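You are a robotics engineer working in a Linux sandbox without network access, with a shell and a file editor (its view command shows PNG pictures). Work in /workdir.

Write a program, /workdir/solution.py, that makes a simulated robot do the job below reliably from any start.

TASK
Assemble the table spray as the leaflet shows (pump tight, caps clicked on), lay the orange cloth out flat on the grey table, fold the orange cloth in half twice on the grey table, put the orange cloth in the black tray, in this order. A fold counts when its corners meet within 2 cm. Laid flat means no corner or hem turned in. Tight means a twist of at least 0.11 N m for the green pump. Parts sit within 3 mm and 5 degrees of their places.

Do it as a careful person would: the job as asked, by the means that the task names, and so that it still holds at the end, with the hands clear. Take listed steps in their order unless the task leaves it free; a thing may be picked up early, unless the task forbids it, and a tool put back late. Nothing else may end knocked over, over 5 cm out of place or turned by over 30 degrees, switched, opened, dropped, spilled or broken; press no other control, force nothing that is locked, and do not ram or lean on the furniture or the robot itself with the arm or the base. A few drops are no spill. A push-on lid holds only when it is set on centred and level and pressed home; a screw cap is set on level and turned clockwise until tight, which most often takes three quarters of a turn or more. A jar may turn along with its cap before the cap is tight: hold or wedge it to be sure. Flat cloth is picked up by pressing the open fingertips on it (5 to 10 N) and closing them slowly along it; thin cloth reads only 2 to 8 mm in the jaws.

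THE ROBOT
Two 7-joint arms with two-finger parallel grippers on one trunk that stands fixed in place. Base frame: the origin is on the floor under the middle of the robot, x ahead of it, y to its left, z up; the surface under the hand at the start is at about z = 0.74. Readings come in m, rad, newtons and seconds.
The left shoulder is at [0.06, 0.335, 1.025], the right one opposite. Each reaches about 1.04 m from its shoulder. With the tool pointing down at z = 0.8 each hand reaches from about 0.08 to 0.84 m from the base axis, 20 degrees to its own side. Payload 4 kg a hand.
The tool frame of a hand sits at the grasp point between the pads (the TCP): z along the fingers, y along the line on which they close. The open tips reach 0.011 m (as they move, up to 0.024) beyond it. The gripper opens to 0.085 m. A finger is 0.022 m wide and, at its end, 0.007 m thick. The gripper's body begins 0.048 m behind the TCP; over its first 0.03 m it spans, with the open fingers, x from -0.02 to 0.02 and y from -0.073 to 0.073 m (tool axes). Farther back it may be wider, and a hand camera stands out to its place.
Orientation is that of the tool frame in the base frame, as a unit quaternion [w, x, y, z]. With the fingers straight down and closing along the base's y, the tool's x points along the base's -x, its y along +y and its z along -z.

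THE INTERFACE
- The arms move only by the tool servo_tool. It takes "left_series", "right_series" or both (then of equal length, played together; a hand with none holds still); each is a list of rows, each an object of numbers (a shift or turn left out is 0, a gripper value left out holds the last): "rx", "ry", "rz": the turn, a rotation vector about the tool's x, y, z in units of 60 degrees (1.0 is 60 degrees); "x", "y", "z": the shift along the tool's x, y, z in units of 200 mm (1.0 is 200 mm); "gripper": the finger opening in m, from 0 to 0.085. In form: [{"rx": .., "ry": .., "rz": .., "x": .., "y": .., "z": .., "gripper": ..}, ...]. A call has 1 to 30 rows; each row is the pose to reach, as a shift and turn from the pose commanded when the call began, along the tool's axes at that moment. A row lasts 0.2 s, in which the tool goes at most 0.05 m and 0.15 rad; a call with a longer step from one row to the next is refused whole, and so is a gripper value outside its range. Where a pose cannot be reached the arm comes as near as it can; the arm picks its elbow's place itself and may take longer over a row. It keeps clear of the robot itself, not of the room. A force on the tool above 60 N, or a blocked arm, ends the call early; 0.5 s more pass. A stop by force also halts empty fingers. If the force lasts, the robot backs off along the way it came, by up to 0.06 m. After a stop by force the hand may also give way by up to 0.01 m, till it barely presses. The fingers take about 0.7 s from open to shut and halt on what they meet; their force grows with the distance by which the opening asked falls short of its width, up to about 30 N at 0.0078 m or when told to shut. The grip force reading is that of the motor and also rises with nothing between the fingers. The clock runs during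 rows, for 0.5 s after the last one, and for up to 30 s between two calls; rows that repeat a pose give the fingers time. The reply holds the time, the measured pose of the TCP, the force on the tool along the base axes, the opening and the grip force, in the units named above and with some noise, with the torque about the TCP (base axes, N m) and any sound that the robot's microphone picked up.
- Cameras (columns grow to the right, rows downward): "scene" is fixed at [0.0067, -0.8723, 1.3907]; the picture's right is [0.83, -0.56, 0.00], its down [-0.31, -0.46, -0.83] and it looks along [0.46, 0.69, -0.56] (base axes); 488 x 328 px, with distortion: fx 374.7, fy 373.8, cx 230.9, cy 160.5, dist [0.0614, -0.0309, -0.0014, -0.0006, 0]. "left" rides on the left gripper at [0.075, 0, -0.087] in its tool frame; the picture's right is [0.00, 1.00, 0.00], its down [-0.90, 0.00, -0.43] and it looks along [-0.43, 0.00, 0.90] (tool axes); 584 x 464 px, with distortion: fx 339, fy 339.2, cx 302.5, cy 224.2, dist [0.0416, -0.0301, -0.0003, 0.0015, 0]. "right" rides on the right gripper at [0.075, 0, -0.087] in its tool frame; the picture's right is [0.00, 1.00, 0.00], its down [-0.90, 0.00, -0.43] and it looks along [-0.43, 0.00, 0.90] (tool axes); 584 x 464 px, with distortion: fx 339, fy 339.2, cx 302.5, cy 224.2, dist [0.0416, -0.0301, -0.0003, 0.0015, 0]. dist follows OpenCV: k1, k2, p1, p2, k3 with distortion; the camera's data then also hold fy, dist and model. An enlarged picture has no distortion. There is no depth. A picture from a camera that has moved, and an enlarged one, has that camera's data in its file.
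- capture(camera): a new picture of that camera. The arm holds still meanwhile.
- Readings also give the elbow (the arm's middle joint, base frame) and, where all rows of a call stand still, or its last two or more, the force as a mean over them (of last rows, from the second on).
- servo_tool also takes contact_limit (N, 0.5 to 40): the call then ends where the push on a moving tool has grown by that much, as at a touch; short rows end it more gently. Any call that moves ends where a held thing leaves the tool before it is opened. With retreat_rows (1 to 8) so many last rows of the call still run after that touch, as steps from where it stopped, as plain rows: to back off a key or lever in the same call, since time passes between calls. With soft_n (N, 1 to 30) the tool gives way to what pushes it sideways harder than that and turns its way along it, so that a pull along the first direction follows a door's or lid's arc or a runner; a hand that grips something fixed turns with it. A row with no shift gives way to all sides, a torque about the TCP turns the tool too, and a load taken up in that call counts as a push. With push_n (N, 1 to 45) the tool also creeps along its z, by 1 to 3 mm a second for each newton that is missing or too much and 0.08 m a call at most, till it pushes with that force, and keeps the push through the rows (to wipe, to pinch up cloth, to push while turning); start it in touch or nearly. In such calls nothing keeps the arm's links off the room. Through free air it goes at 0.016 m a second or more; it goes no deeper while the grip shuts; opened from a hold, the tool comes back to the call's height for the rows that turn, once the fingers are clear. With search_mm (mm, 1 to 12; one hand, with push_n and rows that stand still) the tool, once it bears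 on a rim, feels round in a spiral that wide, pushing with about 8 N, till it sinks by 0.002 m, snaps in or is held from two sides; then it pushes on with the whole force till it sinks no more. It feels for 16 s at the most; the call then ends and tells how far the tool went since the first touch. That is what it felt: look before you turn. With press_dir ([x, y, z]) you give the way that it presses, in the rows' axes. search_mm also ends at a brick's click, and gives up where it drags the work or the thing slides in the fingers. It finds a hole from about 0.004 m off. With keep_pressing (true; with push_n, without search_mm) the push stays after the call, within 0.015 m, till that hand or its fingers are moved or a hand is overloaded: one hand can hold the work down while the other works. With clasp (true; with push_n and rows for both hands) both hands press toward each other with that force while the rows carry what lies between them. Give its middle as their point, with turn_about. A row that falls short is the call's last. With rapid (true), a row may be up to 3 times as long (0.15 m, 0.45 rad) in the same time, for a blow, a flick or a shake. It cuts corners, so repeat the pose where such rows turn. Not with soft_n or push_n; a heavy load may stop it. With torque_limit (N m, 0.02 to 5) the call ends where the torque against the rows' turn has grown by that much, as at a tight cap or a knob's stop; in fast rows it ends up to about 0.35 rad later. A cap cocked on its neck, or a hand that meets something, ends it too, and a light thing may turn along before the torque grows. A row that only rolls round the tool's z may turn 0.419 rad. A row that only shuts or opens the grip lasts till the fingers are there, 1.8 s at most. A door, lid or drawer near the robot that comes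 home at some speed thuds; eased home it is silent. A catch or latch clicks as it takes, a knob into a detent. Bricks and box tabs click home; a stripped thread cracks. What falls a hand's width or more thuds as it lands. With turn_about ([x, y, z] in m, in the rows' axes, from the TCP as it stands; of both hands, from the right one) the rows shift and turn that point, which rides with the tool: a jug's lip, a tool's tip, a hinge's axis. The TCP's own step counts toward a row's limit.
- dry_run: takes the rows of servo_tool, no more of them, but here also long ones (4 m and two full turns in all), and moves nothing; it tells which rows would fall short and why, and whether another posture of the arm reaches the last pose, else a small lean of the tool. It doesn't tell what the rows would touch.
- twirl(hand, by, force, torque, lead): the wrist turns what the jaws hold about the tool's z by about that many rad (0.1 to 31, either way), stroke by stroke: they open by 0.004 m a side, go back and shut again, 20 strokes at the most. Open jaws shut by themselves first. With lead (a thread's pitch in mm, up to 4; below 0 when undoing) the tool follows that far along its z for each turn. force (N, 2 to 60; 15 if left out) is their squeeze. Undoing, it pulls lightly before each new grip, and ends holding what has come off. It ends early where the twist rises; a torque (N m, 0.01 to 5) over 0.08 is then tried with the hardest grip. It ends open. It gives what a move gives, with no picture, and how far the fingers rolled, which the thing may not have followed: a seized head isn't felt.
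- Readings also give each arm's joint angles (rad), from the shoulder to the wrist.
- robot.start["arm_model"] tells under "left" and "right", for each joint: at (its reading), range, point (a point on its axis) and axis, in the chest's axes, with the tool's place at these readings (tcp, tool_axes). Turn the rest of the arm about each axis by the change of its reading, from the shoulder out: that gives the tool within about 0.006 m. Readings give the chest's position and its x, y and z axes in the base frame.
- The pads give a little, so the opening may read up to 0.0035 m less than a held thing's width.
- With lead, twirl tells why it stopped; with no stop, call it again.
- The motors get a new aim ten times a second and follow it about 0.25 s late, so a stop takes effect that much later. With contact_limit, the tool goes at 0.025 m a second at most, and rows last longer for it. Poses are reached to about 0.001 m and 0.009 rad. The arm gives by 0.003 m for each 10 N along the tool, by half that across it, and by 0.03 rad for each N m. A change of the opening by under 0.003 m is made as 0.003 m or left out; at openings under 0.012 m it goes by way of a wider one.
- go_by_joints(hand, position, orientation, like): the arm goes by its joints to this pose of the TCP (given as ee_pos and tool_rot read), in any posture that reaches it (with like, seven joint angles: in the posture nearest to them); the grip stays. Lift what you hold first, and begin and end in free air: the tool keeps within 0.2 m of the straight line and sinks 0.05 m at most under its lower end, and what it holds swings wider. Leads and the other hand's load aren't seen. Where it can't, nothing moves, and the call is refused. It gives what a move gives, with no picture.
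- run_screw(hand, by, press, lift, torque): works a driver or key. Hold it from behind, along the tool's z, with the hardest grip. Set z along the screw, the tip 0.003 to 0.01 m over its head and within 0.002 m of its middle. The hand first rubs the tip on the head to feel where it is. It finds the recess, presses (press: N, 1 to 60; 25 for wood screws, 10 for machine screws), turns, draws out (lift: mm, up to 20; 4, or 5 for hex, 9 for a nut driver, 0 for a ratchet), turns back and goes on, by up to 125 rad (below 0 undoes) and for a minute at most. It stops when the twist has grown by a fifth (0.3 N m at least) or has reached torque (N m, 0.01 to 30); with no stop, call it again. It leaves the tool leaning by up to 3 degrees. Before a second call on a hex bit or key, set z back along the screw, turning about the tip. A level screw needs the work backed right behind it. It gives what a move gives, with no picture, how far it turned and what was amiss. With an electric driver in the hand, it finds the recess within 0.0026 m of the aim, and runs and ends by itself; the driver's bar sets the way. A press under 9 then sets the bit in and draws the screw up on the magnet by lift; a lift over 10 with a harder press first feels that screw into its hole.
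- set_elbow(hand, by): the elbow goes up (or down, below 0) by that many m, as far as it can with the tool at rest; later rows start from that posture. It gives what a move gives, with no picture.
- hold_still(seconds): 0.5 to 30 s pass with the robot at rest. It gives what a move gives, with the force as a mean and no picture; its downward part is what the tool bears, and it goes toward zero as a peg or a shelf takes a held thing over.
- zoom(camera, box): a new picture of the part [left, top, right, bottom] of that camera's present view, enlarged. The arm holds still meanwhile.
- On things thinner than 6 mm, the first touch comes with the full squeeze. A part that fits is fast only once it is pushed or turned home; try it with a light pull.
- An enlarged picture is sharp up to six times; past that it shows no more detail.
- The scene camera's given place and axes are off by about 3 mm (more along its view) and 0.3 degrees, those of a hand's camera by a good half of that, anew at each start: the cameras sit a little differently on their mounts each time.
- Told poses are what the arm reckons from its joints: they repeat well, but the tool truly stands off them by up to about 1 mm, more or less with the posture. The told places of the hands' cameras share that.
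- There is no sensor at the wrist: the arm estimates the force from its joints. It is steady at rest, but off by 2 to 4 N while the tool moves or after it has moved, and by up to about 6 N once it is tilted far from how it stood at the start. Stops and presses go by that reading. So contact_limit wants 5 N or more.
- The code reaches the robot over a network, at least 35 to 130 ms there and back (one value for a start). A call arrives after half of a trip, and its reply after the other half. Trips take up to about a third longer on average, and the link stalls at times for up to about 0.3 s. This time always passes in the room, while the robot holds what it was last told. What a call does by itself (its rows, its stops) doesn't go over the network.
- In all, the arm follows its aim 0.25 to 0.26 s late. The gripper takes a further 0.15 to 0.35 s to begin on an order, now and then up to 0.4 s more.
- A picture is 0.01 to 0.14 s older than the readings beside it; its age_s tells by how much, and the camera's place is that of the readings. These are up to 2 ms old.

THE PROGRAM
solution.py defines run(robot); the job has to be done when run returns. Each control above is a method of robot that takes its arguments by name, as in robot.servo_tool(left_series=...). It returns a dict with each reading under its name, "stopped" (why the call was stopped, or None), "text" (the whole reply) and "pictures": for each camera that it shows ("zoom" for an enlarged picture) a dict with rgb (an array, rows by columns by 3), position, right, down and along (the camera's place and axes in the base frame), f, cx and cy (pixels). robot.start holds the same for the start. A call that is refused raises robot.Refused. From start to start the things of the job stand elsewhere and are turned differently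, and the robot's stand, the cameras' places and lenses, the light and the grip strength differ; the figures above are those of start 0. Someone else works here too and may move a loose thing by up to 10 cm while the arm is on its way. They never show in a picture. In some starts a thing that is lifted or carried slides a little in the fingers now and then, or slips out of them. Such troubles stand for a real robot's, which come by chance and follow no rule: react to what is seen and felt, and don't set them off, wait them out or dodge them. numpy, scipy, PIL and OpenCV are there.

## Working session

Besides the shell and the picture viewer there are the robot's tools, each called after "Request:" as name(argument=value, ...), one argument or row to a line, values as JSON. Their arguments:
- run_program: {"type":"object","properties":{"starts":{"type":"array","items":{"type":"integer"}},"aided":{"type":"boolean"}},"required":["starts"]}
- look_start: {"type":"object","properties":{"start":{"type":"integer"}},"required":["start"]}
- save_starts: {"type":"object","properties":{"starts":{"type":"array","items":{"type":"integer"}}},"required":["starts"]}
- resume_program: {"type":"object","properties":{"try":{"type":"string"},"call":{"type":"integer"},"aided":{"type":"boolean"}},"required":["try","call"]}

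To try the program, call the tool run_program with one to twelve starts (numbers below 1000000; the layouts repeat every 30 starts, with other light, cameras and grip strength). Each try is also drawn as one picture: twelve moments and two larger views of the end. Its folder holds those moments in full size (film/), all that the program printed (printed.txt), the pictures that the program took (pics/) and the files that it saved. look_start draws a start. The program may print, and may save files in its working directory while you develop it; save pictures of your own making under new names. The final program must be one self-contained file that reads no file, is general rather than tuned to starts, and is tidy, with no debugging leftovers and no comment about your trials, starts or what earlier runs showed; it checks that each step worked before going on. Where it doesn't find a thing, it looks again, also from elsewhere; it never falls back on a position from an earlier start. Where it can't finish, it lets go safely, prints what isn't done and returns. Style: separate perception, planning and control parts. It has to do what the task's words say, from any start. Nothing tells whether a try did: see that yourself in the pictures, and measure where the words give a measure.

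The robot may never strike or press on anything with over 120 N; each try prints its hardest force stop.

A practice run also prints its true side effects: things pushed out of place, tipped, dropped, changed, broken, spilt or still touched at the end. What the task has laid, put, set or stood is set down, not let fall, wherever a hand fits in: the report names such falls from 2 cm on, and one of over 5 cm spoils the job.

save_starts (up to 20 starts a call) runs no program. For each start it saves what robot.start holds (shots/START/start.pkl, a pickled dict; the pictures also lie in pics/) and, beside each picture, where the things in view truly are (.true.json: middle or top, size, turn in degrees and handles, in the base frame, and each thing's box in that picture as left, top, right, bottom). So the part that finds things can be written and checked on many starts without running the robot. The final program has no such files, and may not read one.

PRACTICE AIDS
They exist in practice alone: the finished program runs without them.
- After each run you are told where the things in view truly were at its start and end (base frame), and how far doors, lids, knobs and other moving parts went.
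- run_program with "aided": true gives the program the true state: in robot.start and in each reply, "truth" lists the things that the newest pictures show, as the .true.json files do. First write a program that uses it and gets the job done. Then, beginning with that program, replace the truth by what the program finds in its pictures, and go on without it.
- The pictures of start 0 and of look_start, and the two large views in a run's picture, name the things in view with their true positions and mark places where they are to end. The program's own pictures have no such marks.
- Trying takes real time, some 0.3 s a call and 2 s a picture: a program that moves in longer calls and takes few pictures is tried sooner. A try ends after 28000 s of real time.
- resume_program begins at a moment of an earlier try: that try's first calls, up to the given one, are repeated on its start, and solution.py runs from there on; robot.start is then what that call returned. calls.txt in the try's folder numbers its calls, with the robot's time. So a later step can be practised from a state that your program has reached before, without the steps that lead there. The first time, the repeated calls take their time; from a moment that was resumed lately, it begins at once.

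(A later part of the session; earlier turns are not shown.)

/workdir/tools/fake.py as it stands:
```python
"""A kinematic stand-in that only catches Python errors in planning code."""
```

```bash
cd /workdir && cat src/32_plan_cloth*
```

```text
# ======================================================================================
# Planning: the cloth
# ======================================================================================

HEM_PINCH, RIDGE_PINCH = 0.04, 0.055              # the openings from which the pads close
HOLD_SPAN = 0.272                                 # between two hands that hold the ends of an edge
LAY_STROKE, RIDGE_STROKE = 0.32, 0.184            # how far the hands go while they lay the cloth down
RIDGE_HANG = 0.125                                # the length of the halves below the fingertips that hold a ridge


@dataclass(frozen=True)
class Pinch:
    """Where the pads close on the cloth: square to the line along, which points to the other hand."""
    xy: np.ndarray
    along: np.ndarray

    @property
    def yaws(self):
        return bearing(self.along), bearing(self.along) + 180.0


def fingertips(xy, height, yaw, lean=(0.0, 0.0), opening=0.0):
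    return Pose(np.zeros(3), yaw, np.array(lean, float)).placing([0, 0, tip_reach(opening)], at(xy, height))


def stroke(end, way, length, hanging, yaw, tilt=np.zeros(2), lean=0.0):
    """Poses that lay a hanging cloth down: its hem just touches and is drawn along, and the rest follows it."""
    marks = ((length, hanging + 0.04, lean), (length, hanging + 0.02, lean), (length - 0.045, hanging - 0.016, lean),
             (0.028, 0.022, 0.0), (0.0, 0.012, 0.0))
    return [fingertips(end - way * back, height, yaw, tilt - way * lean) for back, height, lean in marks]


def lay_stroke(mat, y, yaw, tilt, hanging=0.27):
    return stroke(np.array([mat.end, y]), AHEAD, LAY_STROKE, hanging, yaw, tilt, 15.0)


def keeps_wound(side, first, last):
    """Whether the wrist can make the turn from one pose to the other without going round the other way."""
    return abs(wrist_roll(side, last) - wrist_roll(side, first) - (last.yaw - first.yaw)) < 120


def route_fitness(side, route, opening, solids):
    ways_up = [overhead(side, pose, 0.5) for pose in (route[0], route[-1])]
    margin = min([fitness(side, route, opening, solids)] + [clearance(pose, opening, solids) for pose in ways_up])
    return margin - (0.0 if keeps_wound(side, route[0], route[-1]) else 1.0)


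def best_together(choices, opening, solids, enough=AMPLE):
    """Of each hand's possible routes, those that suit the room and each other best, with no more lean than helps."""
    def rate(side, route):
        return min(route_fitness(side, route, opening, solids), enough) - 1e-4 * norm([route[0].lean, route[-1].lean])

    rated = {side: sorted(((rate(side, route), route) for route in routes), key=lambda option: -option[0])[:4]
             for side, routes in choices.items()}
    if len(rated) == 1:
        return best((score, {side: route}) for side, options in rated.items() for score, route in options)
    return best((min(a, b, pair_gap({"left": left, "right": right}, opening)), {"left": left, "right": right})
                for a, left in rated["left"] for b, right in rated["right"])


def plan_mat(edge, solids):
    """The patch that keeps the cloth and both hands farthest from everything."""
    def rate(mat):
        square = np.array([(x, y) for x in np.linspace(-1, 1, 7) for y in np.linspace(-1, 1, 7)]) * CLOTH_SIDE / 2
        room = min(float(solid.distance(on_table(mat.centre + square, 0.005)).min()) for solid in solids)
        on_top = mat.centre[0] - CLOTH_SIDE / 2 - edge
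        hands = min(max(fitness(side, [*lay_stroke(mat, y, yaw, np.zeros(2))[::4],
                                       fingertips([mat.end - 0.23, y], 0.01, yaw, -AHEAD * 6)], HEM_PINCH, solids)
                        for yaw in (90.0, 270.0)) for side, y in hang_places(mat, HOLD_SPAN, "left").items())
        return min(room, on_top, hands + 0.005, 0.02) + 0.1 * (min(room, 0.07) + min(on_top, 0.06) + hands)

    return best((rate(Mat(end, y)), Mat(end, y)) for y in np.arange(-0.3, 0.31, 0.015)
                for end in np.arange(0.0, 0.14, 0.015) + max(edge + 0.275, 0.17 + LAY_STROKE))[1]


def hem_pinch(cloth, index, way):
    """A pinch on the outline a little onward from index, one pad on the table and one well on the cloth."""
    for offset in np.arange(0.013, 0.04, 0.004):
        place = index + way * round(offset / STEP)
        along = unit(cloth.point(place + way * 12) - cloth.point(place - way * 3))
        inward = left_of(along) * way
        if cloth.depth(cloth.point(place) + inward * HEM_PINCH) > 0.006:
            break
    return Pinch(cloth.point(place) + inward * (HEM_PINCH / 2 - 0.003), along)


def hem_run(cloth, corner, way, corners):
    """How far the hem follows the outline from a corner, and whether it ends at the next corner."""
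    bends, count = cloth.bends(0.012), len(cloth.outline)
    for steps in range(8, round(0.33 / STEP)):
        index = (corner + way * steps) % count
        if index in corners:
            return steps * STEP, True
        if not cloth.hem[(index + way * np.arange(4)) % count].any() or bends[index] < -50:
            return steps * STEP, False
    return 0.24, False


def clutter(cloth, pinch):
    """From 0 to 1: how much of other layers' hems shows round a pinch."""
    return min(1.0, np.count_nonzero(np.linalg.norm(cloth.seams - pinch.xy, axis=1) < 0.03) / 40)


def ways_to_hold(cloth):
    """(worth, two pinches, the length of cloth between them), best first: a whole edge, then a corner and as much
    of its edge as shows, then any two places on the outline."""
    corners, holds = cloth.true_corners(), []
    for corner in corners:
        for way in (1, -1):
            run, closed = hem_run(cloth, corner, way, corners)
            for length in np.arange(run, 0.125, -0.025):
                pair = hem_pinch(cloth, corner, way), hem_pinch(cloth, corner + way * round(length / STEP), -way)
                whole_edge = closed and length == run and run > 0.2
                tuck = 0.0 if closed else max(0.0, length + 0.05 - run)     # where a hem ends, it may be turned under
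                worth = (0.3 + min(length, 0.29) + 0.3 * whole_edge - 1.2 * tuck
                         - 0.2 * sum(clutter(cloth, pinch) for pinch in pair))
                holds.append((worth, pair, HOLD_SPAN if whole_edge else min(length - 0.026, HOLD_SPAN)))
    places = sorted({*corners, *range(0, len(cloth.outline), 20)})
    for first in places:
        for second in places:
            apart = norm(cloth.point(first) - cloth.point(second))
            if 0.13 < apart < 0.26 and 0 < (second - first) % len(cloth.outline) < len(cloth.outline) / 2:
                pair = hem_pinch(cloth, first, 1), hem_pinch(cloth, second, -1)
                hems = cloth.hem[cloth.stretch(first, 0, 0.03)].mean() + cloth.hem[cloth.stretch(second, -0.03, 0)].mean()
                holds.append((0.1 * hems + 0.12 * (first in corners or second in corners) + 0.1 * apart, pair, apart))
    return sorted(holds, key=lambda hold: -hold[0])


def hang_places(mat, span, corner_side):
    """The y of each hand; the one with the corner stays at the mat's side, so that the rest falls onto the mat."""
    middle = mat.y + (HOLD_SPAN - span) / 2 * (1 if corner_side == "left" else -1)
    return {"left": middle + span / 2, "right": middle - span / 2}


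@dataclass(frozen=True)
class Lay:
    """Both hands' pinches, their attitudes while the cloth hangs, and the hand that has the corner."""
    pinches: dict
    hangs: dict
    span: float
    corner_side: str


def plan_lay(cloth, mat, solids, chance, stale, failed):
    """The best hold that the hands can take. Places where a pinch has failed are spurned; after stale lays that
    brought nothing, so is the edge that was just held, and chance has a say."""
    def spurned(pair):
        return (stale > 0 and min(pinch.xy[0] for pinch in pair) > mat.end - 0.06
                or sum(any(norm(pinch.xy - xy) < 0.025 for xy in failed) for pinch in pair) == 2)

    holds = [(worth + 0.08 * stale * chance.random() - 0.5 * spurned(pair), pair, span)
             for worth, pair, span in ways_to_hold(cloth)]
    plans = []
    for worth, pair, span in sorted(holds, key=lambda hold: -hold[0])[:24]:
        if plans and worth < best(plans)[0]:
            break
        for hands in (SIDES, SIDES[::-1]):
            places, choices = hang_places(mat, span, hands[0]), {}
            for side, pinch, other in zip(hands, pair, pair[::-1]):
                inward = -LEFTWARD if side == "left" else LEFTWARD
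                turn = nearest_turn(bearing(inward) - bearing(pinch.along), 0.0)
                choices[side] = [[fingertips(pinch.xy, 0.0, yaw, unit(other.xy - pinch.xy) * tilt, HEM_PINCH),
                                  *lay_stroke(mat, places[side], yaw + turn, inward * (12.0 if span < 0.2 else 0.0))[::4]]
                                 for yaw in pinch.yaws for tilt in (0.0, 15.0, -15.0)]
            score, routes = best_together(choices, HEM_PINCH, solids)
            swing = abs(nearest_turn(bearing(routes["left"][0].p - routes["right"][0].p), 90.0) - 90.0)
            if score > -0.004 and swing < 125:
                plans.append((worth + score - AMPLE - swing * 3e-4,
                              Lay({side: routes[side][0] for side in SIDES}, {side: routes[side][-1] for side in SIDES},
                                  span, hands[0])))
    return best(plans)[1]


def swing_round(held, goals):
    """Routes that raise the cloth and turn the line between the hands, without shortening it much on the way."""
    routes = {side: [] for side in SIDES}
    lines = [poses["left"].p[:2] - poses["right"].p[:2] for poses in (held, goals)]
    angles = nearest_turn(bearing(lines[0]), bearing(lines[1])), bearing(lines[1])
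    for share, risen in ((0.0, 0.22), (0.33, 0.58), (0.66, 0.85), (1.0, 1.0)):
        between = {side: held[side].toward(replace(goals[side], yaw=nearest_turn(
            goals[side].yaw, held[side].yaw + angles[1] - angles[0])), share) for side in SIDES}
        middle = (between["left"].p[:2] + between["right"].p[:2]) / 2
        arm = heading(angles[0] + share * (angles[1] - angles[0])) * norm(lines[1]) / 2
        for side, sign in zip(SIDES, (1, -1)):
            z = held[side].p[2] + risen * (goals[side].p[2] - held[side].p[2])
            routes[side].append(replace(between[side], p=np.r_[middle + sign * arm, z]))
    return routes


def spots_near_corners(cloth, chance):
    """Places a little inside the outline, mostly at corners first: a cloth that hangs from one falls open."""
    corners = chance.permutation(cloth.true_corners()) if chance.random() < 0.8 else []
    rim = [cloth.point(int(index)) for index in (*corners, *chance.permutation(len(cloth.outline))[:20])]
    return [xy + unit(cloth.centre - xy) * 0.042 for xy in rim]


def plan_draw_out(cloth, spots, mat, solids, hanging):
    """The route of one hand that takes the top layer at the first spot that it reaches, and draws it along the mat:
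    down the middle if it can, else nearer to its own side."""
    def choices(side, xy, aside):
        y = mat.y + math.copysign(aside, SHOULDER[side][1])
        return {side: [[fingertips(xy, 0.0, yaw, opening=HEM_PINCH), fingertips(xy, hanging - 0.02, yaw),
                        *lay_stroke(mat, y, yaw, np.zeros(2), hanging)] for yaw in np.arange(0.0, 360.0, 45.0)]}

    for xy in (xy for xy in spots if cloth.depth(xy) > 0.015):
        for aside in (0.0, 0.09):
            margin, routes = best(best_together(choices(side, xy, aside), HEM_PINCH, solids) for side in SIDES)
            if margin > 0:
                return routes
    raise Trouble("the cloth is out of reach")


@dataclass(frozen=True)
class Scoop:
    """How the cloth is taken by an edge: the inner pad presses it down and stays, the outer one comes to it."""
    opening: float
    outside: float                                # how far beyond the edge the outer pad comes down
    lean: float                                   # of the fingers, so that both pads bear
    flap: float = 0.0                             # how far the edge comes to lie beyond the pads, once turned over
    thickness: float = 0.0032                     # the least that the jaws read when they have every layer
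    press: float = 8.0
    arc: float = 0.36

    @property
    def bite(self):
        return self.opening - self.outside - 0.004

    def start(self, edge, outward, yaw):
        return fingertips(edge - outward * (self.opening / 2 - self.outside), 0.0, yaw, -outward * self.lean, self.opening)


END_SCOOP = Scoop(opening=0.044, outside=0.004, lean=4.0, flap=0.037)
SPINE_SCOOP = Scoop(opening=0.04, outside=0.006, lean=6.0)


def rectangle(middle, depth, width):
    return middle + np.array([(1, 1), (-1, 1), (-1, -1), (1, -1)]) * (depth / 2, width / 2)


def plan_first_fold(corners, mat, tray, solids):
    """(margin, routes): both hands pinch up a ridge across the middle, lift the cloth by it and lay it down where
    there is room for all that follows."""
    ends = [side_toward(corners, way)[0] for way in (LEFTWARD, -LEFTWARD)]
    across = unit(ends[0] - ends[1])

    def route(sign, way, spot, twist):
        offset = sign * (norm(ends[0] - ends[1]) / 2 - 0.016)
        first, yaw = np.mean(ends, axis=0) + across * offset - way * 0.0025, bearing(across) + twist
        return [fingertips(first, 0.0, yaw, opening=RIDGE_PINCH), fingertips(first, 0.03, yaw),
                fingertips(first, RIDGE_HANG + 0.04, yaw),
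                *stroke(spot + way * 0.055 + LEFTWARD * offset, way, RIDGE_STROKE, RIDGE_HANG, nearest_turn(90.0 + twist, yaw))]

    def rate(way, shift):
        spot, half = mat.centre + AHEAD * shift, CLOTH_SIDE / 2
        margin, routes = best_together({side: [route(sign, way, spot, twist) for twist in (0.0, 180.0)]
                                        for side, sign in zip(SIDES, (1, -1))}, RIDGE_PINCH, solids)
        second = plan_second_fold(rectangle(spot, half, CLOTH_SIDE), solids, END_SCOOP)[0]
        stowing = plan_stow(rectangle(spot + LEFTWARD * half / 2, half, half), -LEFTWARD, tray, solids, SPINE_SCOOP)[0]
        worth = min(margin, second, stowing, 0.004) + 0.05 * min(margin, second, stowing, 0.02) - 0.01 * abs(shift)
        return worth, (margin, routes)

    return best(rate(way, shift) for way in (AHEAD, -AHEAD) for shift in (0.0, 0.04, -0.04))[1]


def plan_second_fold(corners, solids, scoop):
    """(margin, (outward, routes)): one hand takes the middle of the strip's right end, which faces outward, and
    turns it over in an arch onto the left end."""
    (edge, outward, _), (goal, onward, _) = side_toward(corners, -LEFTWARD), side_toward(corners, LEFTWARD)
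    first, last = edge - outward * scoop.bite, goal - onward * scoop.flap
    turn = nearest_turn(bearing(-onward) - bearing(outward), 0.0)

    def route(yaw, lean):
        poses = [scoop.start(edge, outward, yaw)]
        for phase in np.linspace(0.0, math.pi, 11)[1:]:
            share = (1 - math.cos(phase)) / 4 + phase / (2 * math.pi)
            height = scoop.arc * norm(last - first) * math.sin(phase) + 0.014 * share
            poses.append(fingertips(first + (last - first) * share, height, yaw + turn * share,
                                    -outward * (scoop.lean + (lean - scoop.lean) * share)))
        return poses

    routes = [route(bearing(outward) + twist, lean) for twist in (90.0, -90.0) for lean in (0.0, 6.0, 12.0)]
    margin, chosen = best(best_together({side: routes}, scoop.opening, solids, 0.02) for side in SIDES[::-1])
    return margin, (outward, chosen)


def plan_stow(corners, spine_way, tray, solids, scoop):
    """(margin, (way, route)) for the right hand, which takes the folded cloth by its spine and draws it over the tray's
    rim, the rest trailing behind, until it lies in the middle."""
    spine, outward, depth = side_toward(corners, spine_way)

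    def rate(way, twist):
        held, end = spine - outward * scoop.bite, tray.xy + way * (depth / 2 - scoop.bite + 0.004)
        yaw = bearing(outward) + twist
        route = [scoop.start(spine, outward, yaw), fingertips(held, 0.03, yaw), fingertips(held + outward * 0.01, 0.07, yaw)]
        route += [fingertips(end - way * back, height, nearest_turn(bearing(way) + twist, yaw))
                  for back, height in ((0.16, 0.07), (0.1, 0.07), (0.05, 0.07), (0.012, 0.02), (0.0, 0.012))]
        opened = route[-1].shifted(np.r_[way * scoop.opening / 2, -0.008])
        margin = min(route_fitness("right", route, 0.0, solids), fitness("right", [route[0], opened], scoop.opening, solids))
        worth = min(margin, 0.004) + 0.002 * way @ unit(tray.xy - spine) - 1e-5 * abs(wrist_roll("right", route[0]))
        return worth, (margin, (way, route))

    ways = [heading(tray.angle + turn) for turn in (0, 90, 180, 270)]
    return best(rate(way, twist) for way in sorted(ways, key=lambda way: -way @ outward)[:2] for twist in (90.0, -90.0))[1]
```

```bash
cd /workdir && cat src/20_view* src/22_cloth* src/24_room*
```

```text
# ======================================================================================
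# Perception: pictures
# ======================================================================================


class View:
    """One picture with its camera; colours are balanced so that the table is a neutral grey of about 1."""

    def __init__(self, picture, grey=None):
        self.origin = np.array(picture["position"], float)
        self.axes = np.array([picture["right"], picture["down"], picture["along"]], float)
        self.matrix = np.array([[picture["f"], 0, picture["cx"]], [0, picture.get("fy", picture["f"]), picture["cy"]],
                                [0, 0, 1.0]])
        self.lens = np.zeros(5) if picture.get("dist") is None else np.array(picture["dist"], float)
        rgb = np.asarray(picture["rgb"], np.float32)
        self.clear = self._beside_fingers(*rgb.shape[:2])
        self.grey = self._table_grey(rgb) if grey is None else grey
        self.rgb = rgb / self.grey

    def _beside_fingers(self, rows, columns):
        """The pixels that open fingers leave free."""
        x = (np.arange(columns) - self.matrix[0, 2]) / self.matrix[0, 0]
        y = (np.arange(rows) - self.matrix[1, 2])[:, None] / self.matrix[1, 1]
        return (y < 0.12) | ((np.abs(x) < 0.31) & (y < 0.6))

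    def _table_grey(self, rgb):
        pixels = cv2.blur(rgb, (5, 5))[::4, ::4][self.clear[::4, ::4]]
        pixels = pixels[np.ptp(pixels, axis=1) < 0.3 * pixels.max(axis=1)]
        level = pixels.mean(axis=1)
        return np.median(pixels[level >= np.median(level)], axis=0).astype(np.float32)

    def project(self, points):
        local = (np.atleast_2d(points) - self.origin) @ self.axes.T
        x, y = (np.clip(local[:, k] / np.maximum(local[:, 2], 1e-3), -1.6, 1.6) for k in (0, 1))
        k1, k2, p1, p2, k3 = self.lens
        square = np.minimum(x * x + y * y, 1.5)
        swell = 1 + square * (k1 + square * (k2 + square * k3))
        bent = np.c_[x * swell + 2 * p1 * x * y + p2 * (square + 2 * x * x),
                     y * swell + p1 * (square + 2 * y * y) + 2 * p2 * x * y]
        return bent * np.diag(self.matrix)[:2] + self.matrix[:2, 2]

    def rays(self, pixels):
        flat = cv2.undistortPoints(np.array(pixels, float).reshape(-1, 1, 2), self.matrix, self.lens).reshape(-1, 2)
        rays = np.c_[flat, np.ones(len(flat))] @ self.axes
        return rays / np.linalg.norm(rays, axis=1, keepdims=True)

    def on_level(self, pixels, height):
        """Where the pixels' rays meet the level so high above the table."""
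        rays = self.rays(pixels)
        return self.origin[:2] + rays[:, :2] * (TABLE_Z + height - self.origin[2]) / np.minimum(rays[:, 2:], -1e-3)

    def sample(self, image, points):
        """The image's values at points (any shape by 3); NaN where they are out of sight."""
        pixels = self.project(points.reshape(-1, 3))[:, ::-1].T
        seen = ndimage.map_coordinates(self.clear.astype(np.uint8), pixels, order=0) > 0
        values = ndimage.map_coordinates(image.astype(np.float32), pixels, order=1, mode="nearest")
        return np.where(seen, values, np.nan).reshape(points.shape[:-1])

    def box_round(self, points, margin=6):
        pixels = self.project(points)
        low, high = pixels.min(axis=0) - margin, pixels.max(axis=0) + margin
        size = np.array(self.rgb.shape[1::-1]) - 1
        return [int(value) for value in (*np.clip(low, 0, size - 20), *np.clip(high, 20, size))]

    def orange(self):
        red, green, blue = np.moveaxis(cv2.GaussianBlur(self.rgb, (0, 0), 1.0), 2, 0) + 0.01
        return (blue < 0.42 * red) & (green < 0.70 * red) & (red > 0.15) & self.clear


def on_table(xy, height=0.0):
    """Points (any shape by 2) lifted to a level."""
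    xy = np.asarray(xy, float)
    return np.concatenate([xy, np.full((*xy.shape[:-1], 1), TABLE_Z + height)], axis=-1)

# ======================================================================================
# Perception: the cloth
# ======================================================================================

CLOTH_SIDE = 0.295
STEP = 0.002                                      # between the points of an outline


@dataclass(frozen=True)
class Cloth:
    """The cloth from above: its outline (anticlockwise), where that is hem, and hems that lie inside it."""
    outline: np.ndarray
    hem: np.ndarray
    seams: np.ndarray
    whole: bool

    @property
    def area(self):
        return cv2.contourArea(self.outline.astype(np.float32))

    @property
    def centre(self):
        return (self.outline.min(axis=0) + self.outline.max(axis=0)) / 2

    def as_heap(self):
        hull = cv2.approxPolyDP(cv2.convexHull(self.outline.astype(np.float32)), 0.004, True)
        return Heap(hull[:, 0].astype(float), 0.05)

    def point(self, index):
        return self.outline[index % len(self.outline)]

    def stretch(self, index, start, end):
        """Indices of the outline from start to end (m) onward from index."""
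        return (index + np.arange(round(start / STEP), round(end / STEP) + 1)) % len(self.outline)

    def depth(self, xy):
        """How far a point lies inside the outline."""
        return cv2.pointPolygonTest(self.outline.astype(np.float32), (float(xy[0]), float(xy[1])), True)

    def bends(self, span=0.02):
        """The outline's turn at each point, in degrees; convex is positive."""
        shift = round(span / STEP)
        before, after = self.outline - np.roll(self.outline, shift, 0), np.roll(self.outline, -shift, 0) - self.outline
        return np.degrees(np.arctan2(before[:, 0] * after[:, 1] - before[:, 1] * after[:, 0], (before * after).sum(1)))

    def true_corners(self):
        """Indices of the roughly square tips that have a hem on both sides."""
        bends = self.bends()
        tips = np.flatnonzero((bends == ndimage.maximum_filter1d(bends, 21, mode="wrap")) & (bends > 50) & (bends < 128))
        return [int(tip) for tip in tips if self.hem[self.stretch(tip, -0.022, 0.022)].mean() > 0.62]

    def quadrangle(self):
        """The four corners where the sides' lines meet, and how far the outline stays short of each."""
        box = cv2.boxPoints(cv2.minAreaRect(self.outline.astype(np.float32) * 1000)) / 1000
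        tips = sorted(int(np.argmin(np.linalg.norm(self.outline - corner, axis=1))) for corner in box)
        corners = []
        for tip in tips:
            (p, a), (q, b) = (line_through(self.outline[self.stretch(tip, *part)])
                              for part in ((-0.07, -0.02), (0.02, 0.07)))
            across = a @ left_of(b)
            corners.append(p + a * ((q - p) @ left_of(b)) / across if abs(across) > 0.3 else self.point(tip))
        return np.array(corners), np.array([max(0.0, -self.depth(corner)) for corner in corners])


def lies_flat(cloth):
    corners, gaps = cloth.quadrangle()
    sides = side_lengths(corners)
    return bool(cloth.whole and sides.min() > 0.285 and sides.max() < 0.307 and gaps.max() < 0.0065
                and cloth.area > 0.082 and cloth.hem.mean() > 0.94)


def lies_halved(cloth):
    """Whether it is a strip as long as the cloth and half as wide, with the hems of both layers together."""
    sides = np.sort(side_lengths(cloth.quadrangle()[0]))
    return bool(cloth.whole and 0.135 < sides[0] and sides[1] < 0.154 and 0.283 < sides[2] and sides[3] < 0.309
                and len(cloth.seams) < 150)


def corner_spread(cloth):
    """About how far apart the corners of the twice folded cloth lie. A top layer that ends short shows its hem inside
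    the outline; a lower one that does leaves the stack longer than half the cloth."""
    corners, gaps = cloth.quadrangle()
    if not cloth.whole or cloth.hem.mean() > 0.8 or side_lengths(corners).min() < 0.137:
        return math.inf
    free = int(np.argmax(np.linalg.norm(corners - cloth.outline[~cloth.hem].mean(axis=0), axis=1)))
    sides, offsets = corners[[free - 1, free - 3]] - corners[free], []
    for side, other in (sides, sides[::-1]):
        along, deep = np.array([unit(side), unit(other)]) @ (cloth.seams - corners[free]).T
        deep = deep[(along > np.maximum(deep, 0.03)) & (along < 0.07)]
        offsets.append(max(np.percentile(deep, 85) - 0.0055 if len(deep) > 5 else 0.005, 2 * norm(other) - 0.298))
    return max(math.hypot(*offsets), 3 * gaps[free])


def lies_in(cloth, tray):
    return bool(cloth.whole and tray.distance(on_table(cloth.outline, -0.02)).max() < -0.004)


def side_toward(corners, way):
    """The middle of the quadrangle's side that faces that way, its outward normal, and the depth behind it."""
    ends = np.roll(corners, -1, axis=0)
    normals = np.array([-left_of(unit(edge)) for edge in ends - corners])
    side = int(np.argmax(normals @ way))
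    middles = (corners + ends) / 2
    return middles[side], normals[side], float((middles[side] - middles[side - 2]) @ normals[side])


def line_through(points):
    middle = points.mean(axis=0)
    return middle, np.linalg.svd(points - middle, full_matrices=False)[2][0]


def side_lengths(corners):
    return np.linalg.norm(corners - np.roll(corners, -1, axis=0), axis=1)


def resampled(loop):
    """A closed line as points STEP apart, anticlockwise."""
    if cv2.contourArea(loop.astype(np.float32), oriented=True) < 0:
        loop = loop[::-1]
    loop = ndimage.gaussian_filter1d(np.asarray(loop, float), 1.2, axis=0, mode="wrap")
    loop = np.vstack([loop, loop[:1]])
    run = np.r_[0, np.cumsum(np.linalg.norm(np.diff(loop, axis=0), axis=1))]
    marks = np.arange(0, run[-1] - STEP / 2, STEP)
    return np.c_[np.interp(marks, run, loop[:, 0]), np.interp(marks, run, loop[:, 1])]


def find_cloth(view, height=0.004):
    """The largest orange patch, or None. The hem is yellower than the rest."""
    patches, _ = cv2.findContours(view.orange().astype(np.uint8), cv2.RETR_EXTERNAL, cv2.CHAIN_APPROX_NONE)
    if not patches:
        return None
    patch = max(patches, key=cv2.contourArea)
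    outline = view.on_level(patch[:, 0], height)
    if len(patch) < 40 or not 0.003 < cv2.contourArea(outline.astype(np.float32)) < 0.3:
        return None
    outline = resampled(outline)
    inside = cv2.drawContours(np.zeros(view.clear.shape, np.uint8), [patch], -1, 1, -1)
    hidden = cv2.dilate(np.pad(~view.clear, 1, constant_values=True).astype(np.uint8), np.ones((5, 5)))[1:-1, 1:-1]

    pixel = (view.origin[2] - TABLE_Z) / view.matrix[0, 0]
    smooth = cv2.GaussianBlur(view.rgb, (0, 0), 0.0008 / pixel)
    tint = smooth[..., 1] / np.maximum(smooth[..., 0], 0.02)
    tint /= np.median(tint[inside > 0])
    along = np.roll(outline, -3, 0) - np.roll(outline, 3, 0)
    inward = np.c_[-along[:, 1], along[:, 0]] / np.maximum(np.linalg.norm(along, axis=1, keepdims=True), 1e-9)
    band = np.mean([view.sample(tint, on_table(outline + inward * depth, height)) for depth in (0.003, 0.0045)], axis=0)
    hem = ndimage.uniform_filter1d(np.nan_to_num(band), 3, mode="wrap") > 1.11
    rows, columns = np.nonzero((tint > 1.14) & (cv2.distanceTransform(inside, cv2.DIST_L2, 3) * pixel > 0.013))
    seams = view.on_level(np.c_[columns, rows], height) if len(rows) else np.zeros((0, 2))
    return Cloth(outline, hem, np.unique(np.round(seams / STEP), axis=0) * STEP, not (hidden & inside).any())
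# ======================================================================================
# Perception: the table's edge, the tray and the leaflet
# ======================================================================================

TRAY_HALF, TRAY_HEIGHT = 0.11, 0.03
LEAFLET_HALF, LEAFLET_HEIGHT = (0.0965, 0.21), 0.265
CLEAR_TRAY = 0.5                                  # the least score that shows the tray


def grid(low, high, step):
    return np.stack(np.meshgrid(*(np.arange(a, b, step) for a, b in zip(low, high)), indexing="ij"), axis=-1)


def mean_seen(values, axis=0):
    """The mean of what is not NaN; zero where all is."""
    return np.nansum(values, axis=axis) / np.maximum(np.isfinite(values).sum(axis=axis), 1)


def find_edge(views, inward, start, end):
    """Where the table begins on the way from start to end along inward: the last long step from dark up to grey."""
    runs = grid((start, -0.75), (end, 0.75), 0.002)[:, ::3]
    places, steps = on_table(runs[..., :1] * inward + runs[..., 1:] * left_of(inward)), []
    for view in views:
        light = view.sample(view.rgb.max(axis=2), places)
        steps.append(np.clip(np.log((light[4:] + 0.03) / (light[:-4] + 0.03)), -0.3, 0.3) * (light[4:] > 0.45))
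    steps = np.concatenate(steps, axis=1)
    strength = mean_seen(steps, axis=1) * (np.isfinite(steps).sum(axis=1) > 50)
    return float(runs[np.flatnonzero(strength > 0.7 * strength.max())[-1], 0, 0]) if strength.max() > 0.12 else None


def tray_contrast(view, shade, places, angle):
    """How much darker than just outside it is just inside the rim of a tray at each of the places."""
    along = np.linspace(-0.09, 0.09, 13)[:, None]
    sides = [[heading(angle + turn) * (TRAY_HALF + out) + heading(angle + turn + 90) * along
              for turn in (0, 90, 180, 270)] for out in (0.005, -0.005)]
    outer, inner = view.sample(shade, on_table(np.array(sides)[..., None, :] + places, TRAY_HEIGHT))
    return np.sqrt(np.clip(np.nan_to_num(outer - inner, nan=0.1).mean(axis=1), 0.0, 0.8)).mean(axis=0)


def find_tray(view):
    """(how clearly it shows, the tray): a square with a dark rim."""
    shade = np.log(view.rgb.max(axis=2) + 0.05)
    pixel = (view.origin[2] - TABLE_Z) / view.matrix[0, 0]
    middle, angle = view.origin[:2], 45.0
    for reach, step, swing, turn in ((0.3, 0.012, 45, 7.5), (0.016, 0.003, 8, 2), (0.003, 0.0007, 2, 0.5)):
        smooth = cv2.GaussianBlur(shade, (0, 0), max(0.6 * step, 0.002) / pixel)
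        places = grid(middle - reach, middle + reach, step).reshape(-1, 2)
        angles = angle + np.arange(-swing, swing, turn)
        scores = np.array([tray_contrast(view, smooth, places, angle) for angle in angles])
        row, column = np.unravel_index(np.argmax(scores), scores.shape)
        middle, angle = places[column], float(angles[row])
    return float(scores.max()), Block(middle, angle, (TRAY_HALF, TRAY_HALF), TRAY_HEIGHT)


def stereo_points(first, second):
    """The places in space of the details that both views show."""
    sift, details = cv2.SIFT_create(contrastThreshold=0.015), []
    for view in (first, second):
        image = cv2.resize(np.clip(view.rgb.mean(axis=2) * 170, 0, 255).astype(np.uint8), None, fx=2, fy=2)
        keys, marks = sift.detectAndCompute(image, cv2.resize(view.clear.astype(np.uint8), None, fx=2, fy=2))
        if len(keys) < 2:
            return np.zeros((0, 3))
        details.append((view.rays([np.array(key.pt) / 2 - 0.25 for key in keys]), marks))
    pairs = [(a.queryIdx, a.trainIdx) for a, b in cv2.BFMatcher().knnMatch(details[0][1], details[1][1], k=2)
             if a.distance < 0.8 * b.distance]
    a, b = (rays[[pair[k] for pair in pairs]] for k, (rays, _) in enumerate(details))
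    base, normal = second.origin - first.origin, np.cross(a, b)
    square = np.maximum((normal ** 2).sum(axis=1), 1e-9)
    points = first.origin + a * ((np.cross(base, b) * normal).sum(axis=1) / square)[:, None]
    return points[np.abs(normal @ base) / np.sqrt(square) < 0.002]


def find_leaflet(points):
    """The leaflet, from the details that lie in one steep plane above the table; None if there is no such plane."""
    points = points[(points[:, 2] > TABLE_Z + 0.015) & (points[:, 2] < TABLE_Z + 0.3)
                    & (points[:, 0] > 0.4) & (points[:, 0] < 1.1)]
    if len(points) < 25:
        return None
    terms = np.c_[np.ones(len(points)), points[:, 1], points[:, 2] - TABLE_Z]
    trios = np.random.default_rng(0).integers(len(points), size=(400, 3))
    planes = np.einsum("nij,nj->ni", np.linalg.pinv(terms[trios]), points[trios, 0])
    fits = (np.abs(planes @ terms.T - points[:, 0]) < 0.005) & (np.abs(planes[:, 1:]) < 1.0).all(axis=1, keepdims=True)
    face = fits[np.argmax(fits.sum(axis=1))]
    if face.sum() < 25:
        return None
    foot, skew, slope = np.linalg.lstsq(terms[face], points[face, 0], rcond=None)[0]
    back = unit([1.0, -skew])
    across = np.sort(points[face, :2] @ left_of(back))
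    middle = (across[1] + across[-2]) / 2
    unsure = max(0.0, LEAFLET_HALF[1] - (across[-2] - middle) - 0.01)
    return Block(back * (foot * back[0] + LEAFLET_HALF[0]) + left_of(back) * middle, bearing(back),
                 (LEAFLET_HALF[0], LEAFLET_HALF[1] + unsure), LEAFLET_HEIGHT, slope * back[0])
```

```bash
cd /workdir && cat tools/t43.py && cat tools/lib.py | head -60 && cat dev/common.py && cat dev/b1.py && cat dev/fake.py dev/f2.py dev/vars.py
```

```text
exec(open('/workdir/tools/lib.py').read())
import json
mm=lambda a: np.round(np.array(a)*1000).astype(int).tolist()
rows=[]
for d in sys.argv[1:]:
    R=[json.loads(l) for l in open(d+'/data.jsonl')]
    for i,r in enumerate(R):
        if r['tag']!='seenf2': continue
        j=i-1
        while not R[j]['tag'].startswith('seen'): j-=1
        k=j-1
        while not R[k]['tag'].startswith('seen'): k-=1
        b=R[j]; P=[n for n in range(j,i) if R[n]['tag']=='pinched']
        if not P or not R[P[-1]]['ok']: continue
        p=P[-1]; C0=np.array(b['C']); C=np.array(r['C']); out=np.array(r.get('spine',r.get('way'))); Q=np.array(b['quad'])
        op=left_of(out)*np.sign(left_of(out)@(C0[:,:2].mean(0)-Q.mean(0)))
        F=np.array(R[k]['C']); low=np.argsort(F[:,:2]@op)[:2]; up=np.argsort(F[:,:2]@op)[2:]
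        if 'way1' in r: low,up=up,low
        lo=sorted(low,key=lambda a:C0[a,:2]@out); uu=sorted(up,key=lambda a:C0[a,:2]@out); o=[lo[0],uu[0],uu[1],lo[1]]
        def rel(X): X=np.array(X)[o]; return X[:,:2]-C0[o[:2],:2].mean(0)
        Pn=np.array(R[p]['C']); E=np.array(R[p+1]['C']); v=r.get('variant',r.get('knack'))
        side=list(R[p+1]['hands'])[0]; h=R[p+1]['hands'][side]; h0=R[p-1]['hands'][side]
        lag=rel(C)@out
        rows.append((v['opening'],lag[3]-lag[2],f"{d[5:8]} {d[-3:]}/{r['n']} w{v['opening']} j{mm(R[p]['jaws'])[0]}>{mm(h[3])} pre {mm((C0[o[2],:2]-C0[o[3],:2])@out)} pinch {mm((Pn[o,:2]-C0[o,:2])@out)} z{mm(Pn[o[2:],2]-TABLE_Z)} | held {mm(rel(E)@out)} z{mm(E[o[2:],2]-TABLE_Z)} | end {mm(lag)} d {mm(lag[3]-lag[2])} side {mm(rel(C)@op)}".replace(', ',',')))
for *_,s in sorted(rows): print(s)
import glob,pickle,sys,os
for _f in sorted(glob.glob('/workdir/src/*.py')):
    exec(compile(open(_f).read(),_f,'exec'))
sys.path.insert(0,'/workdir/tools')
from sheet import sheet
np.set_printoptions(precision=4,suppress=True,linewidth=200)
def load(f,grey=None):
    pic,T=pickle.load(open(f,'rb'))[:2]; return View(pic,grey),T
def show(v): return np.clip(v.rgb[...,::-1]*150,0,255).astype(np.uint8).copy()
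def ortho(v,img,c,half,res=0.001,h=0.004):
    g=np.arange(-half,half,res); P=np.stack(np.meshgrid(c[0]-g,c[1]-g,indexing='ij'),-1); P=on_table(P,h)
    if img.ndim==3: return np.nan_to_num(np.stack([v.sample(img[...,k],P) for k in range(3)],-1))
    return np.nan_to_num(v.sample(img,P))
def tag(f): return f.split('runs/')[-1].replace('_start','s')[:-4]
if os.path.exists('/workdir/v/a.png'): os.remove('/workdir/v/a.png')

import pickle, time, json, traceback, os
_LOG=open('log.txt','w'); _J=open('data.jsonl','w'); CTX={}
def log(*a): print(*a,file=_LOG,flush=True)
TRUTH={}
np.set_printoptions(precision=4,suppress=True,linewidth=200)
def mm(a): return np.round(np.array(a)*1000).astype(int).tolist()
NM=dict(zip(PARTS,("white mister bottle","yellow neck ring","green pump","spray button","blue cover")))
def corners(): return np.array(TRUTH['orange cloth']['own_corners']) if 'orange cloth' in TRUTH else np.zeros((4,3))
def rec(**k):
    t=TRUTH.get('orange cloth',{}); print(json.dumps(dict(CTX,n=_N[0],C=corners(),open=t.get('lies_open'),top=t.get('top_z'),**k),default=lambda a:np.asarray(a).tolist()),file=_J,flush=True)
def err1():
    C=corners()[:,:2]; return min(max(norm(C[0]-C[1]),norm(C[2]-C[3])),max(norm(C[0]-C[3]),norm(C[1]-C[2])))
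def err2():
    C=corners()[:,:2]; return max(norm(a-b) for a in C for b in C)
_call=Arms.call
_N=[0]
def _logged(self,control,**kw):
    rep=_call(self,control,**kw); _N[0]+=1
    for t in rep.get('truth') or []: TRUTH[t['name']]=t
    if control not in('capture','zoom'):
        sides=[s for s in SIDES if s+'_series' in kw or kw.get('hand')==s]
        opt={k:v for k,v in kw.items() if not k.endswith('series')}
        s=''.join(f" {h[0].upper()} {rep[h+'_ee_pos']} y{self.pose(h).yaw:.0f} l{np.round(self.pose(h).lean)} J{np.round(rep[h+'_joint angles'],1).tolist()} F{rep[h+'_wrist_force']} o{rep[h+'_opening']} g{rep[h+'_finger_force']:.0f}" for h in sides)
        extra={k:v for k,v in rep.items() if not k.startswith(('left_','right_','chest','left joints','right joints')) and k not in('text','truth','pictures','time_s','stopped') and not k.startswith('stopped in')}
        log(f"  [{_N[0]}] {rep['time_s']} {control[:5]} {opt or ''}{s} {(rep['stopped'] or '').replace('the force on the tool changed by as much as was asked','TOUCH').replace('stopped in row','r').split('; the commanded pose now')[0][:160]} {extra or ''}")
        if CTX.get('stage') in('f1','f2','st'): rec(tag='call',hands={h:[*rep[h+'_ee_pos'],rep[h+'_opening']] for h in sides})
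    return rep
Arms.call=_logged
_PIC=[None]; _vinit=View.__init__
def _init(self,p,grey=None): _PIC[0]=p; _vinit(self,p,grey)
View.__init__=_init
def wrap(owner,name,after,before=None):
    G=owner if isinstance(owner,dict) else None
    old=G[name] if G else getattr(owner,name)
    def new(*a,**k):
        if before: before(*a,**k)
        r=old(*a,**k)
        try: after(r,*a,**k)
        except Exception: log('HOOKFAIL',traceback.format_exc())
        return r
    if G: G[name]=new
    else: setattr(owner,name,new)
def _save(kind): return lambda v,*a,**k: pickle.dump((_PIC[0],dict(TRUTH),v.grey),open(f'{_N[0]:03d}_{kind}.pkl','wb'))
wrap(Arms,'capture',_save('cap')); wrap(Arms,'zoom',_save('zoom'))
def _seen(c,W,*a):
    q,g=c.quadrangle(); st=CTX.get('stage','')
    rec(tag='seen'+st,quad=q,gaps=g,area=c.area,hem=c.hem.mean(),seams=len(c.seams),whole=bool(c.whole),spine=W.spine,tray=[*W.room.tray.xy,W.room.tray.angle])
    log('SEEN',st,'t',W.arms.state['time_s'],'sides',mm(side_lengths(q)),'gaps',mm(g),'area %.4f hem %.2f'%(c.area,c.hem.mean()),len(c.seams),c.whole,'| true',TRUTH.get('orange cloth',{}).get('lies_open'),'err1',mm(err1()),'err2',mm(err2()),'tray',mm(c.centre-W.room.tray.xy))
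wrap(ClothWork,'look',_seen)
def _pinched(r,W,poses,*a): jaws=[W.arms.opening(s) for s in poses]; rec(tag='pinched',jaws=jaws,ok=r); log('PINCH',r,mm(jaws))
wrap(ClothWork,'pinch',_pinched)
for _n,_s in (('flatten','lay'),('fold_once','f1'),('fold_again','f2'),('stow','st'),('shake_out','undo'),('move_aside','aside')):
    wrap(ClothWork,_n,(lambda *a:CTX.update(stage='lay')) if _s=='undo' else (lambda *a:None),lambda W,s=_s:(CTX.update(stage=s),log('STAGE',s,W.arms.state['time_s'])))
for _n in ('plan_first_fold','plan_second_fold','plan_stow'):
    wrap(globals(),_n,lambda r,*a,n=_n: CTX.get('stage')==dict(plan_first_fold='f1',plan_second_fold='f2',plan_stow='st')[n] and log('PLAN',n,mm(r[0])))
def HOOK(tag,part,*x):
    t=TRUTH.get(NM[part]); b=TRUTH.get(NM[BOTTLE])
    if t and b: log('HOOK',tag,part.name,*x,'rel',mm(np.array(t['centre'][:2])-b['centre'][:2]),'off',mm(t['foot_top_z'][0]-TABLE_Z-part.seat),'tilt',t['tilt'],'| bottle tilt',b['tilt'])
    else: log('HOOK',tag,part.name,*x)
wrap(Assembly,'bring',lambda r,A,p:HOOK('bears',p,r)); wrap(Assembly,'gap_below',lambda r,A,p:HOOK('gap',p,r)); wrap(Assembly,'take',lambda r,A,p:log('TOOK',p.name,A.tilt))
wrap(Assembly,'search',lambda r,A,p,k:log('SEARCHED',p.name,k)); wrap(Assembly,'still_there',lambda r,A,s,p,*a:r or log('GONE',s,p.name))
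wrap(Arms,'unwind',lambda r,A,s:log('UNWOUND',s))
wrap(globals(),'survey',lambda room,arms:log('ROOM',room.edge,room.leaflet,room.tray,{p.name:x for p,x in room.places.items()}))
wrap(globals(),'plan_mat',lambda m,*a:log('MAT',m))
LIMIT=1150
VARIANTS=[dict(opening=0.044,lean=6.5,flap=0.031),dict(opening=0.052,lean=6.0,flap=0.042),dict(opening=0.056,lean=4.0,flap=0.048)]
_rng=[None]
def _choose(W):
    global END_SCOOP
    if _rng[0] is None: _rng[0]=np.random.default_rng(int(W.room.cloth.area*1e8))
    v=VARIANTS[_rng[0].integers(len(VARIANTS))]; END_SCOOP=replace(END_SCOOP,**v); CTX['variant']=v; log('VARIANT',v)
wrap(ClothWork,'fold_again',lambda c,W:log('F2',CTX['variant'],'est',mm(min(0.099,corner_spread(c))),'true',mm(err2())),_choose)
wrap(ClothWork,'stow',lambda c,W:log('ST est',mm(min(0.099,corner_spread(c))),'true',mm(err2()),lies_in(c,W.room.tray)))
wrap(ClothWork,'fold_once',lambda c,W:log('F1',lies_halved(c),'true',mm(err1())))
def _more(W):
    SPREADS_=(0.02,)*9
    for k in range(9):
        if k:
            if W.arms.state['time_s']>LIMIT: return
            W.shake_out()
        CTX.update(cycle=k); W.flatten(); log('ROUND',k,W.fold_and_stow(0.021),W.arms.state['time_s'])
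ClothWork.run=_more
_run=run
def run(robot):
    try: _run(robot)
    except Exception: log('FAILED',traceback.format_exc()); print('FAILED')
def true_room(arms):
    arms.call('capture',camera='scene'); T=TRUTH
    import glob
    for f in sorted(glob.glob('/workdir/runs/0[123]*_start%s/*.pkl'%os.getcwd().split('start')[-1]))[:12]:
        for k,x in pickle.load(open(f,'rb'))[1].items(): T.setdefault(k,x)
    t=T['cloth tray']; e=T['grey table']['top'][0]-0.34
    l=T.get('leaflet',dict(centre=[e+0.5,T['grey table']['top'][1]+0.05],yaw=-90)); r=Room(e,T["grey table"]["top"][1]+0.6,Block(np.array(l['centre'][:2]),l['yaw']+90,LEAFLET_HALF,0.265,0.57),Block(np.array(t['top'][:2]),t['yaw'],(0.11,0.11),0.03))
    c=np.array(T['orange cloth']['corners'])[:,:2]
    r.cloth=Cloth(resampled(np.vstack([np.linspace(a,b,30) for a,b in zip(c,np.roll(c,-1,0))])),None,None,True)
    for p,n in NM.items():
        if n in T: r.note(p,np.array(T[n]['centre'][:2]))
    r.stand=np.array(T.get('pump stand',T['green pump'])['centre'][:2])
    r.mat=plan_mat(r.edge,r.fixtures())
    return r
BASE=dict(w=0.044,out=0.004,tin=4.,flap=0.037,arc=0.36,low=0.014,lean=0.,rel=0.07,aside=0.0,press=8.,iron=0,speed=0.012,relpress=0,over=0.0,rise=0.0,most=14.)
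exec(open('/workdir/dev/vars.py').read())
def run(robot):
    arms=Arms(robot); room=true_room(arms); W=ClothWork(arms,room)
    k=(int(os.path.basename(os.getcwd())[:3])-K0)%len(VARS); v=dict(BASE,**VARS[k])
    if v['rise']: v['tin']=math.degrees(math.asin(v['rise']/v['w']))
    try:
        CTX.update(stage='f1'); W.look(0.44,0.005); Q=W.corners; C0=corners(); CTX.update(stage='f2')
        (edge,outward,_),(goal,onward,_)=side_toward(Q,-LEFTWARD),side_toward(Q,LEFTWARD)
        op=left_of(outward)*np.sign(left_of(outward)@(C0[:,:2].mean(0)-Q.mean(0)))
        if v['iron']:
            crease=side_toward(Q,-op)[0]
            for a in v['iron']:
                p=fingertips(crease+op*0.006+outward*a,0.0,180.,opening=0.022)
                arms.go({'right':p.raised(0.04)},0.022) if a==v['iron'][0] else arms.move('right',p.raised(0.03))
                arms.move('right',p.raised(0.01),speed=0.012); arms.stand(['right'],[0.022]*7,push_n=15); arms.move('right',arms.pose('right').raised(0.03),speed=0.012)
        sc=Scoop(v['w'],v['out'],v['tin'],v['flap'],press=v['press']); edge=edge+op*v['aside']; goal=goal+op*v['aside']
        first,last=edge-outward*sc.bite,goal-onward*sc.flap; turn=nearest_turn(bearing(-onward)-bearing(outward),0.0); yaw=nearest_turn(bearing(outward)-90,180)
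        route=[sc.start(edge,outward,yaw)]
        for ph in np.linspace(0,np.pi,11)[1:]:
            sh=(1-math.cos(ph))/4+ph/(2*np.pi)
            route.append(fingertips(first+(last-first)*sh,v['arc']*norm(last-first)*math.sin(ph)+v['low']*sh,yaw+turn*sh,-outward*(sc.lean+(v['lean']-sc.lean)*sh)))
        if v['rise']:
            def slide(sides,ops,out,press):
                pose,o0=arms.pose('right'),arms.opening('right'); tip=pose.p+pose.axes[:,2]*tip_reach(o0); tr=[]
                for o in ops:
                    o=max(o,0.008); a=min(v['most'],math.degrees(math.asin(v['rise']/o)))
                    tr.append(replace(pose,lean=-out*a).placing([0,0,tip_reach(o0)],tip+np.r_[out,0]*(o-o0)/2))
                return not arms.play({'right':tr},{'right':ops},push_n=press)['stopped']
            W.slide_jaws=slide
        if W.scoop_up({'right':route},outward,sc):
            jaws=arms.opening('right')
            arms.move('right',*route[1:],speed=v['speed'],rest=1)
            if v['relpress']:
                arms.stand(['right'],[0.0]*5,push_n=v['relpress']); W.slide_jaws(['right'],[*np.arange(0.013,v['rel'],0.006),v['rel'],v['rel']],-outward,v['relpress'])
            W.let_go(['right'],v['rel'])
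            C=corners(); e=np.argsort(C0[:,:2]@outward); o=sorted(e[:2],key=lambda i:C0[i,2])+sorted(e[2:],key=lambda i:-C0[i,2])
            if 'ORD' in globals(): o=ORD
            d=C[o,:2]-C[o[:2],:2].mean(0)
            log('RESULT',VARS[k],'jaws',mm(jaws),'max',mm(err2()),'lag',mm(d@outward),'side',mm(d@op),'z',mm(C[o,2]-TABLE_Z),'top',mm(TRUTH['orange cloth']['top_z']-TABLE_Z),'base',mm((C[o[:2],:2]-C0[o[:2],:2]).mean(0)@outward))
    except Exception: log('FAILED',traceback.format_exc())
K0=56; ORD=[0,1,2,3]
HANG=((0.2,0.16),(0.15,0.135),(0.08,0.085),(0.025,0.028),(0.0,0.012))
VARS=[dict(lean=45.,bias=0.004),dict(bias=0.008,marks=HANG),dict(lean=30.,bias=0.006,stroke=0.23,marks=((0.14,0.165),(0.14,0.14),(0.1,0.105),(0.025,0.028),(0.0,0.012)))]
```

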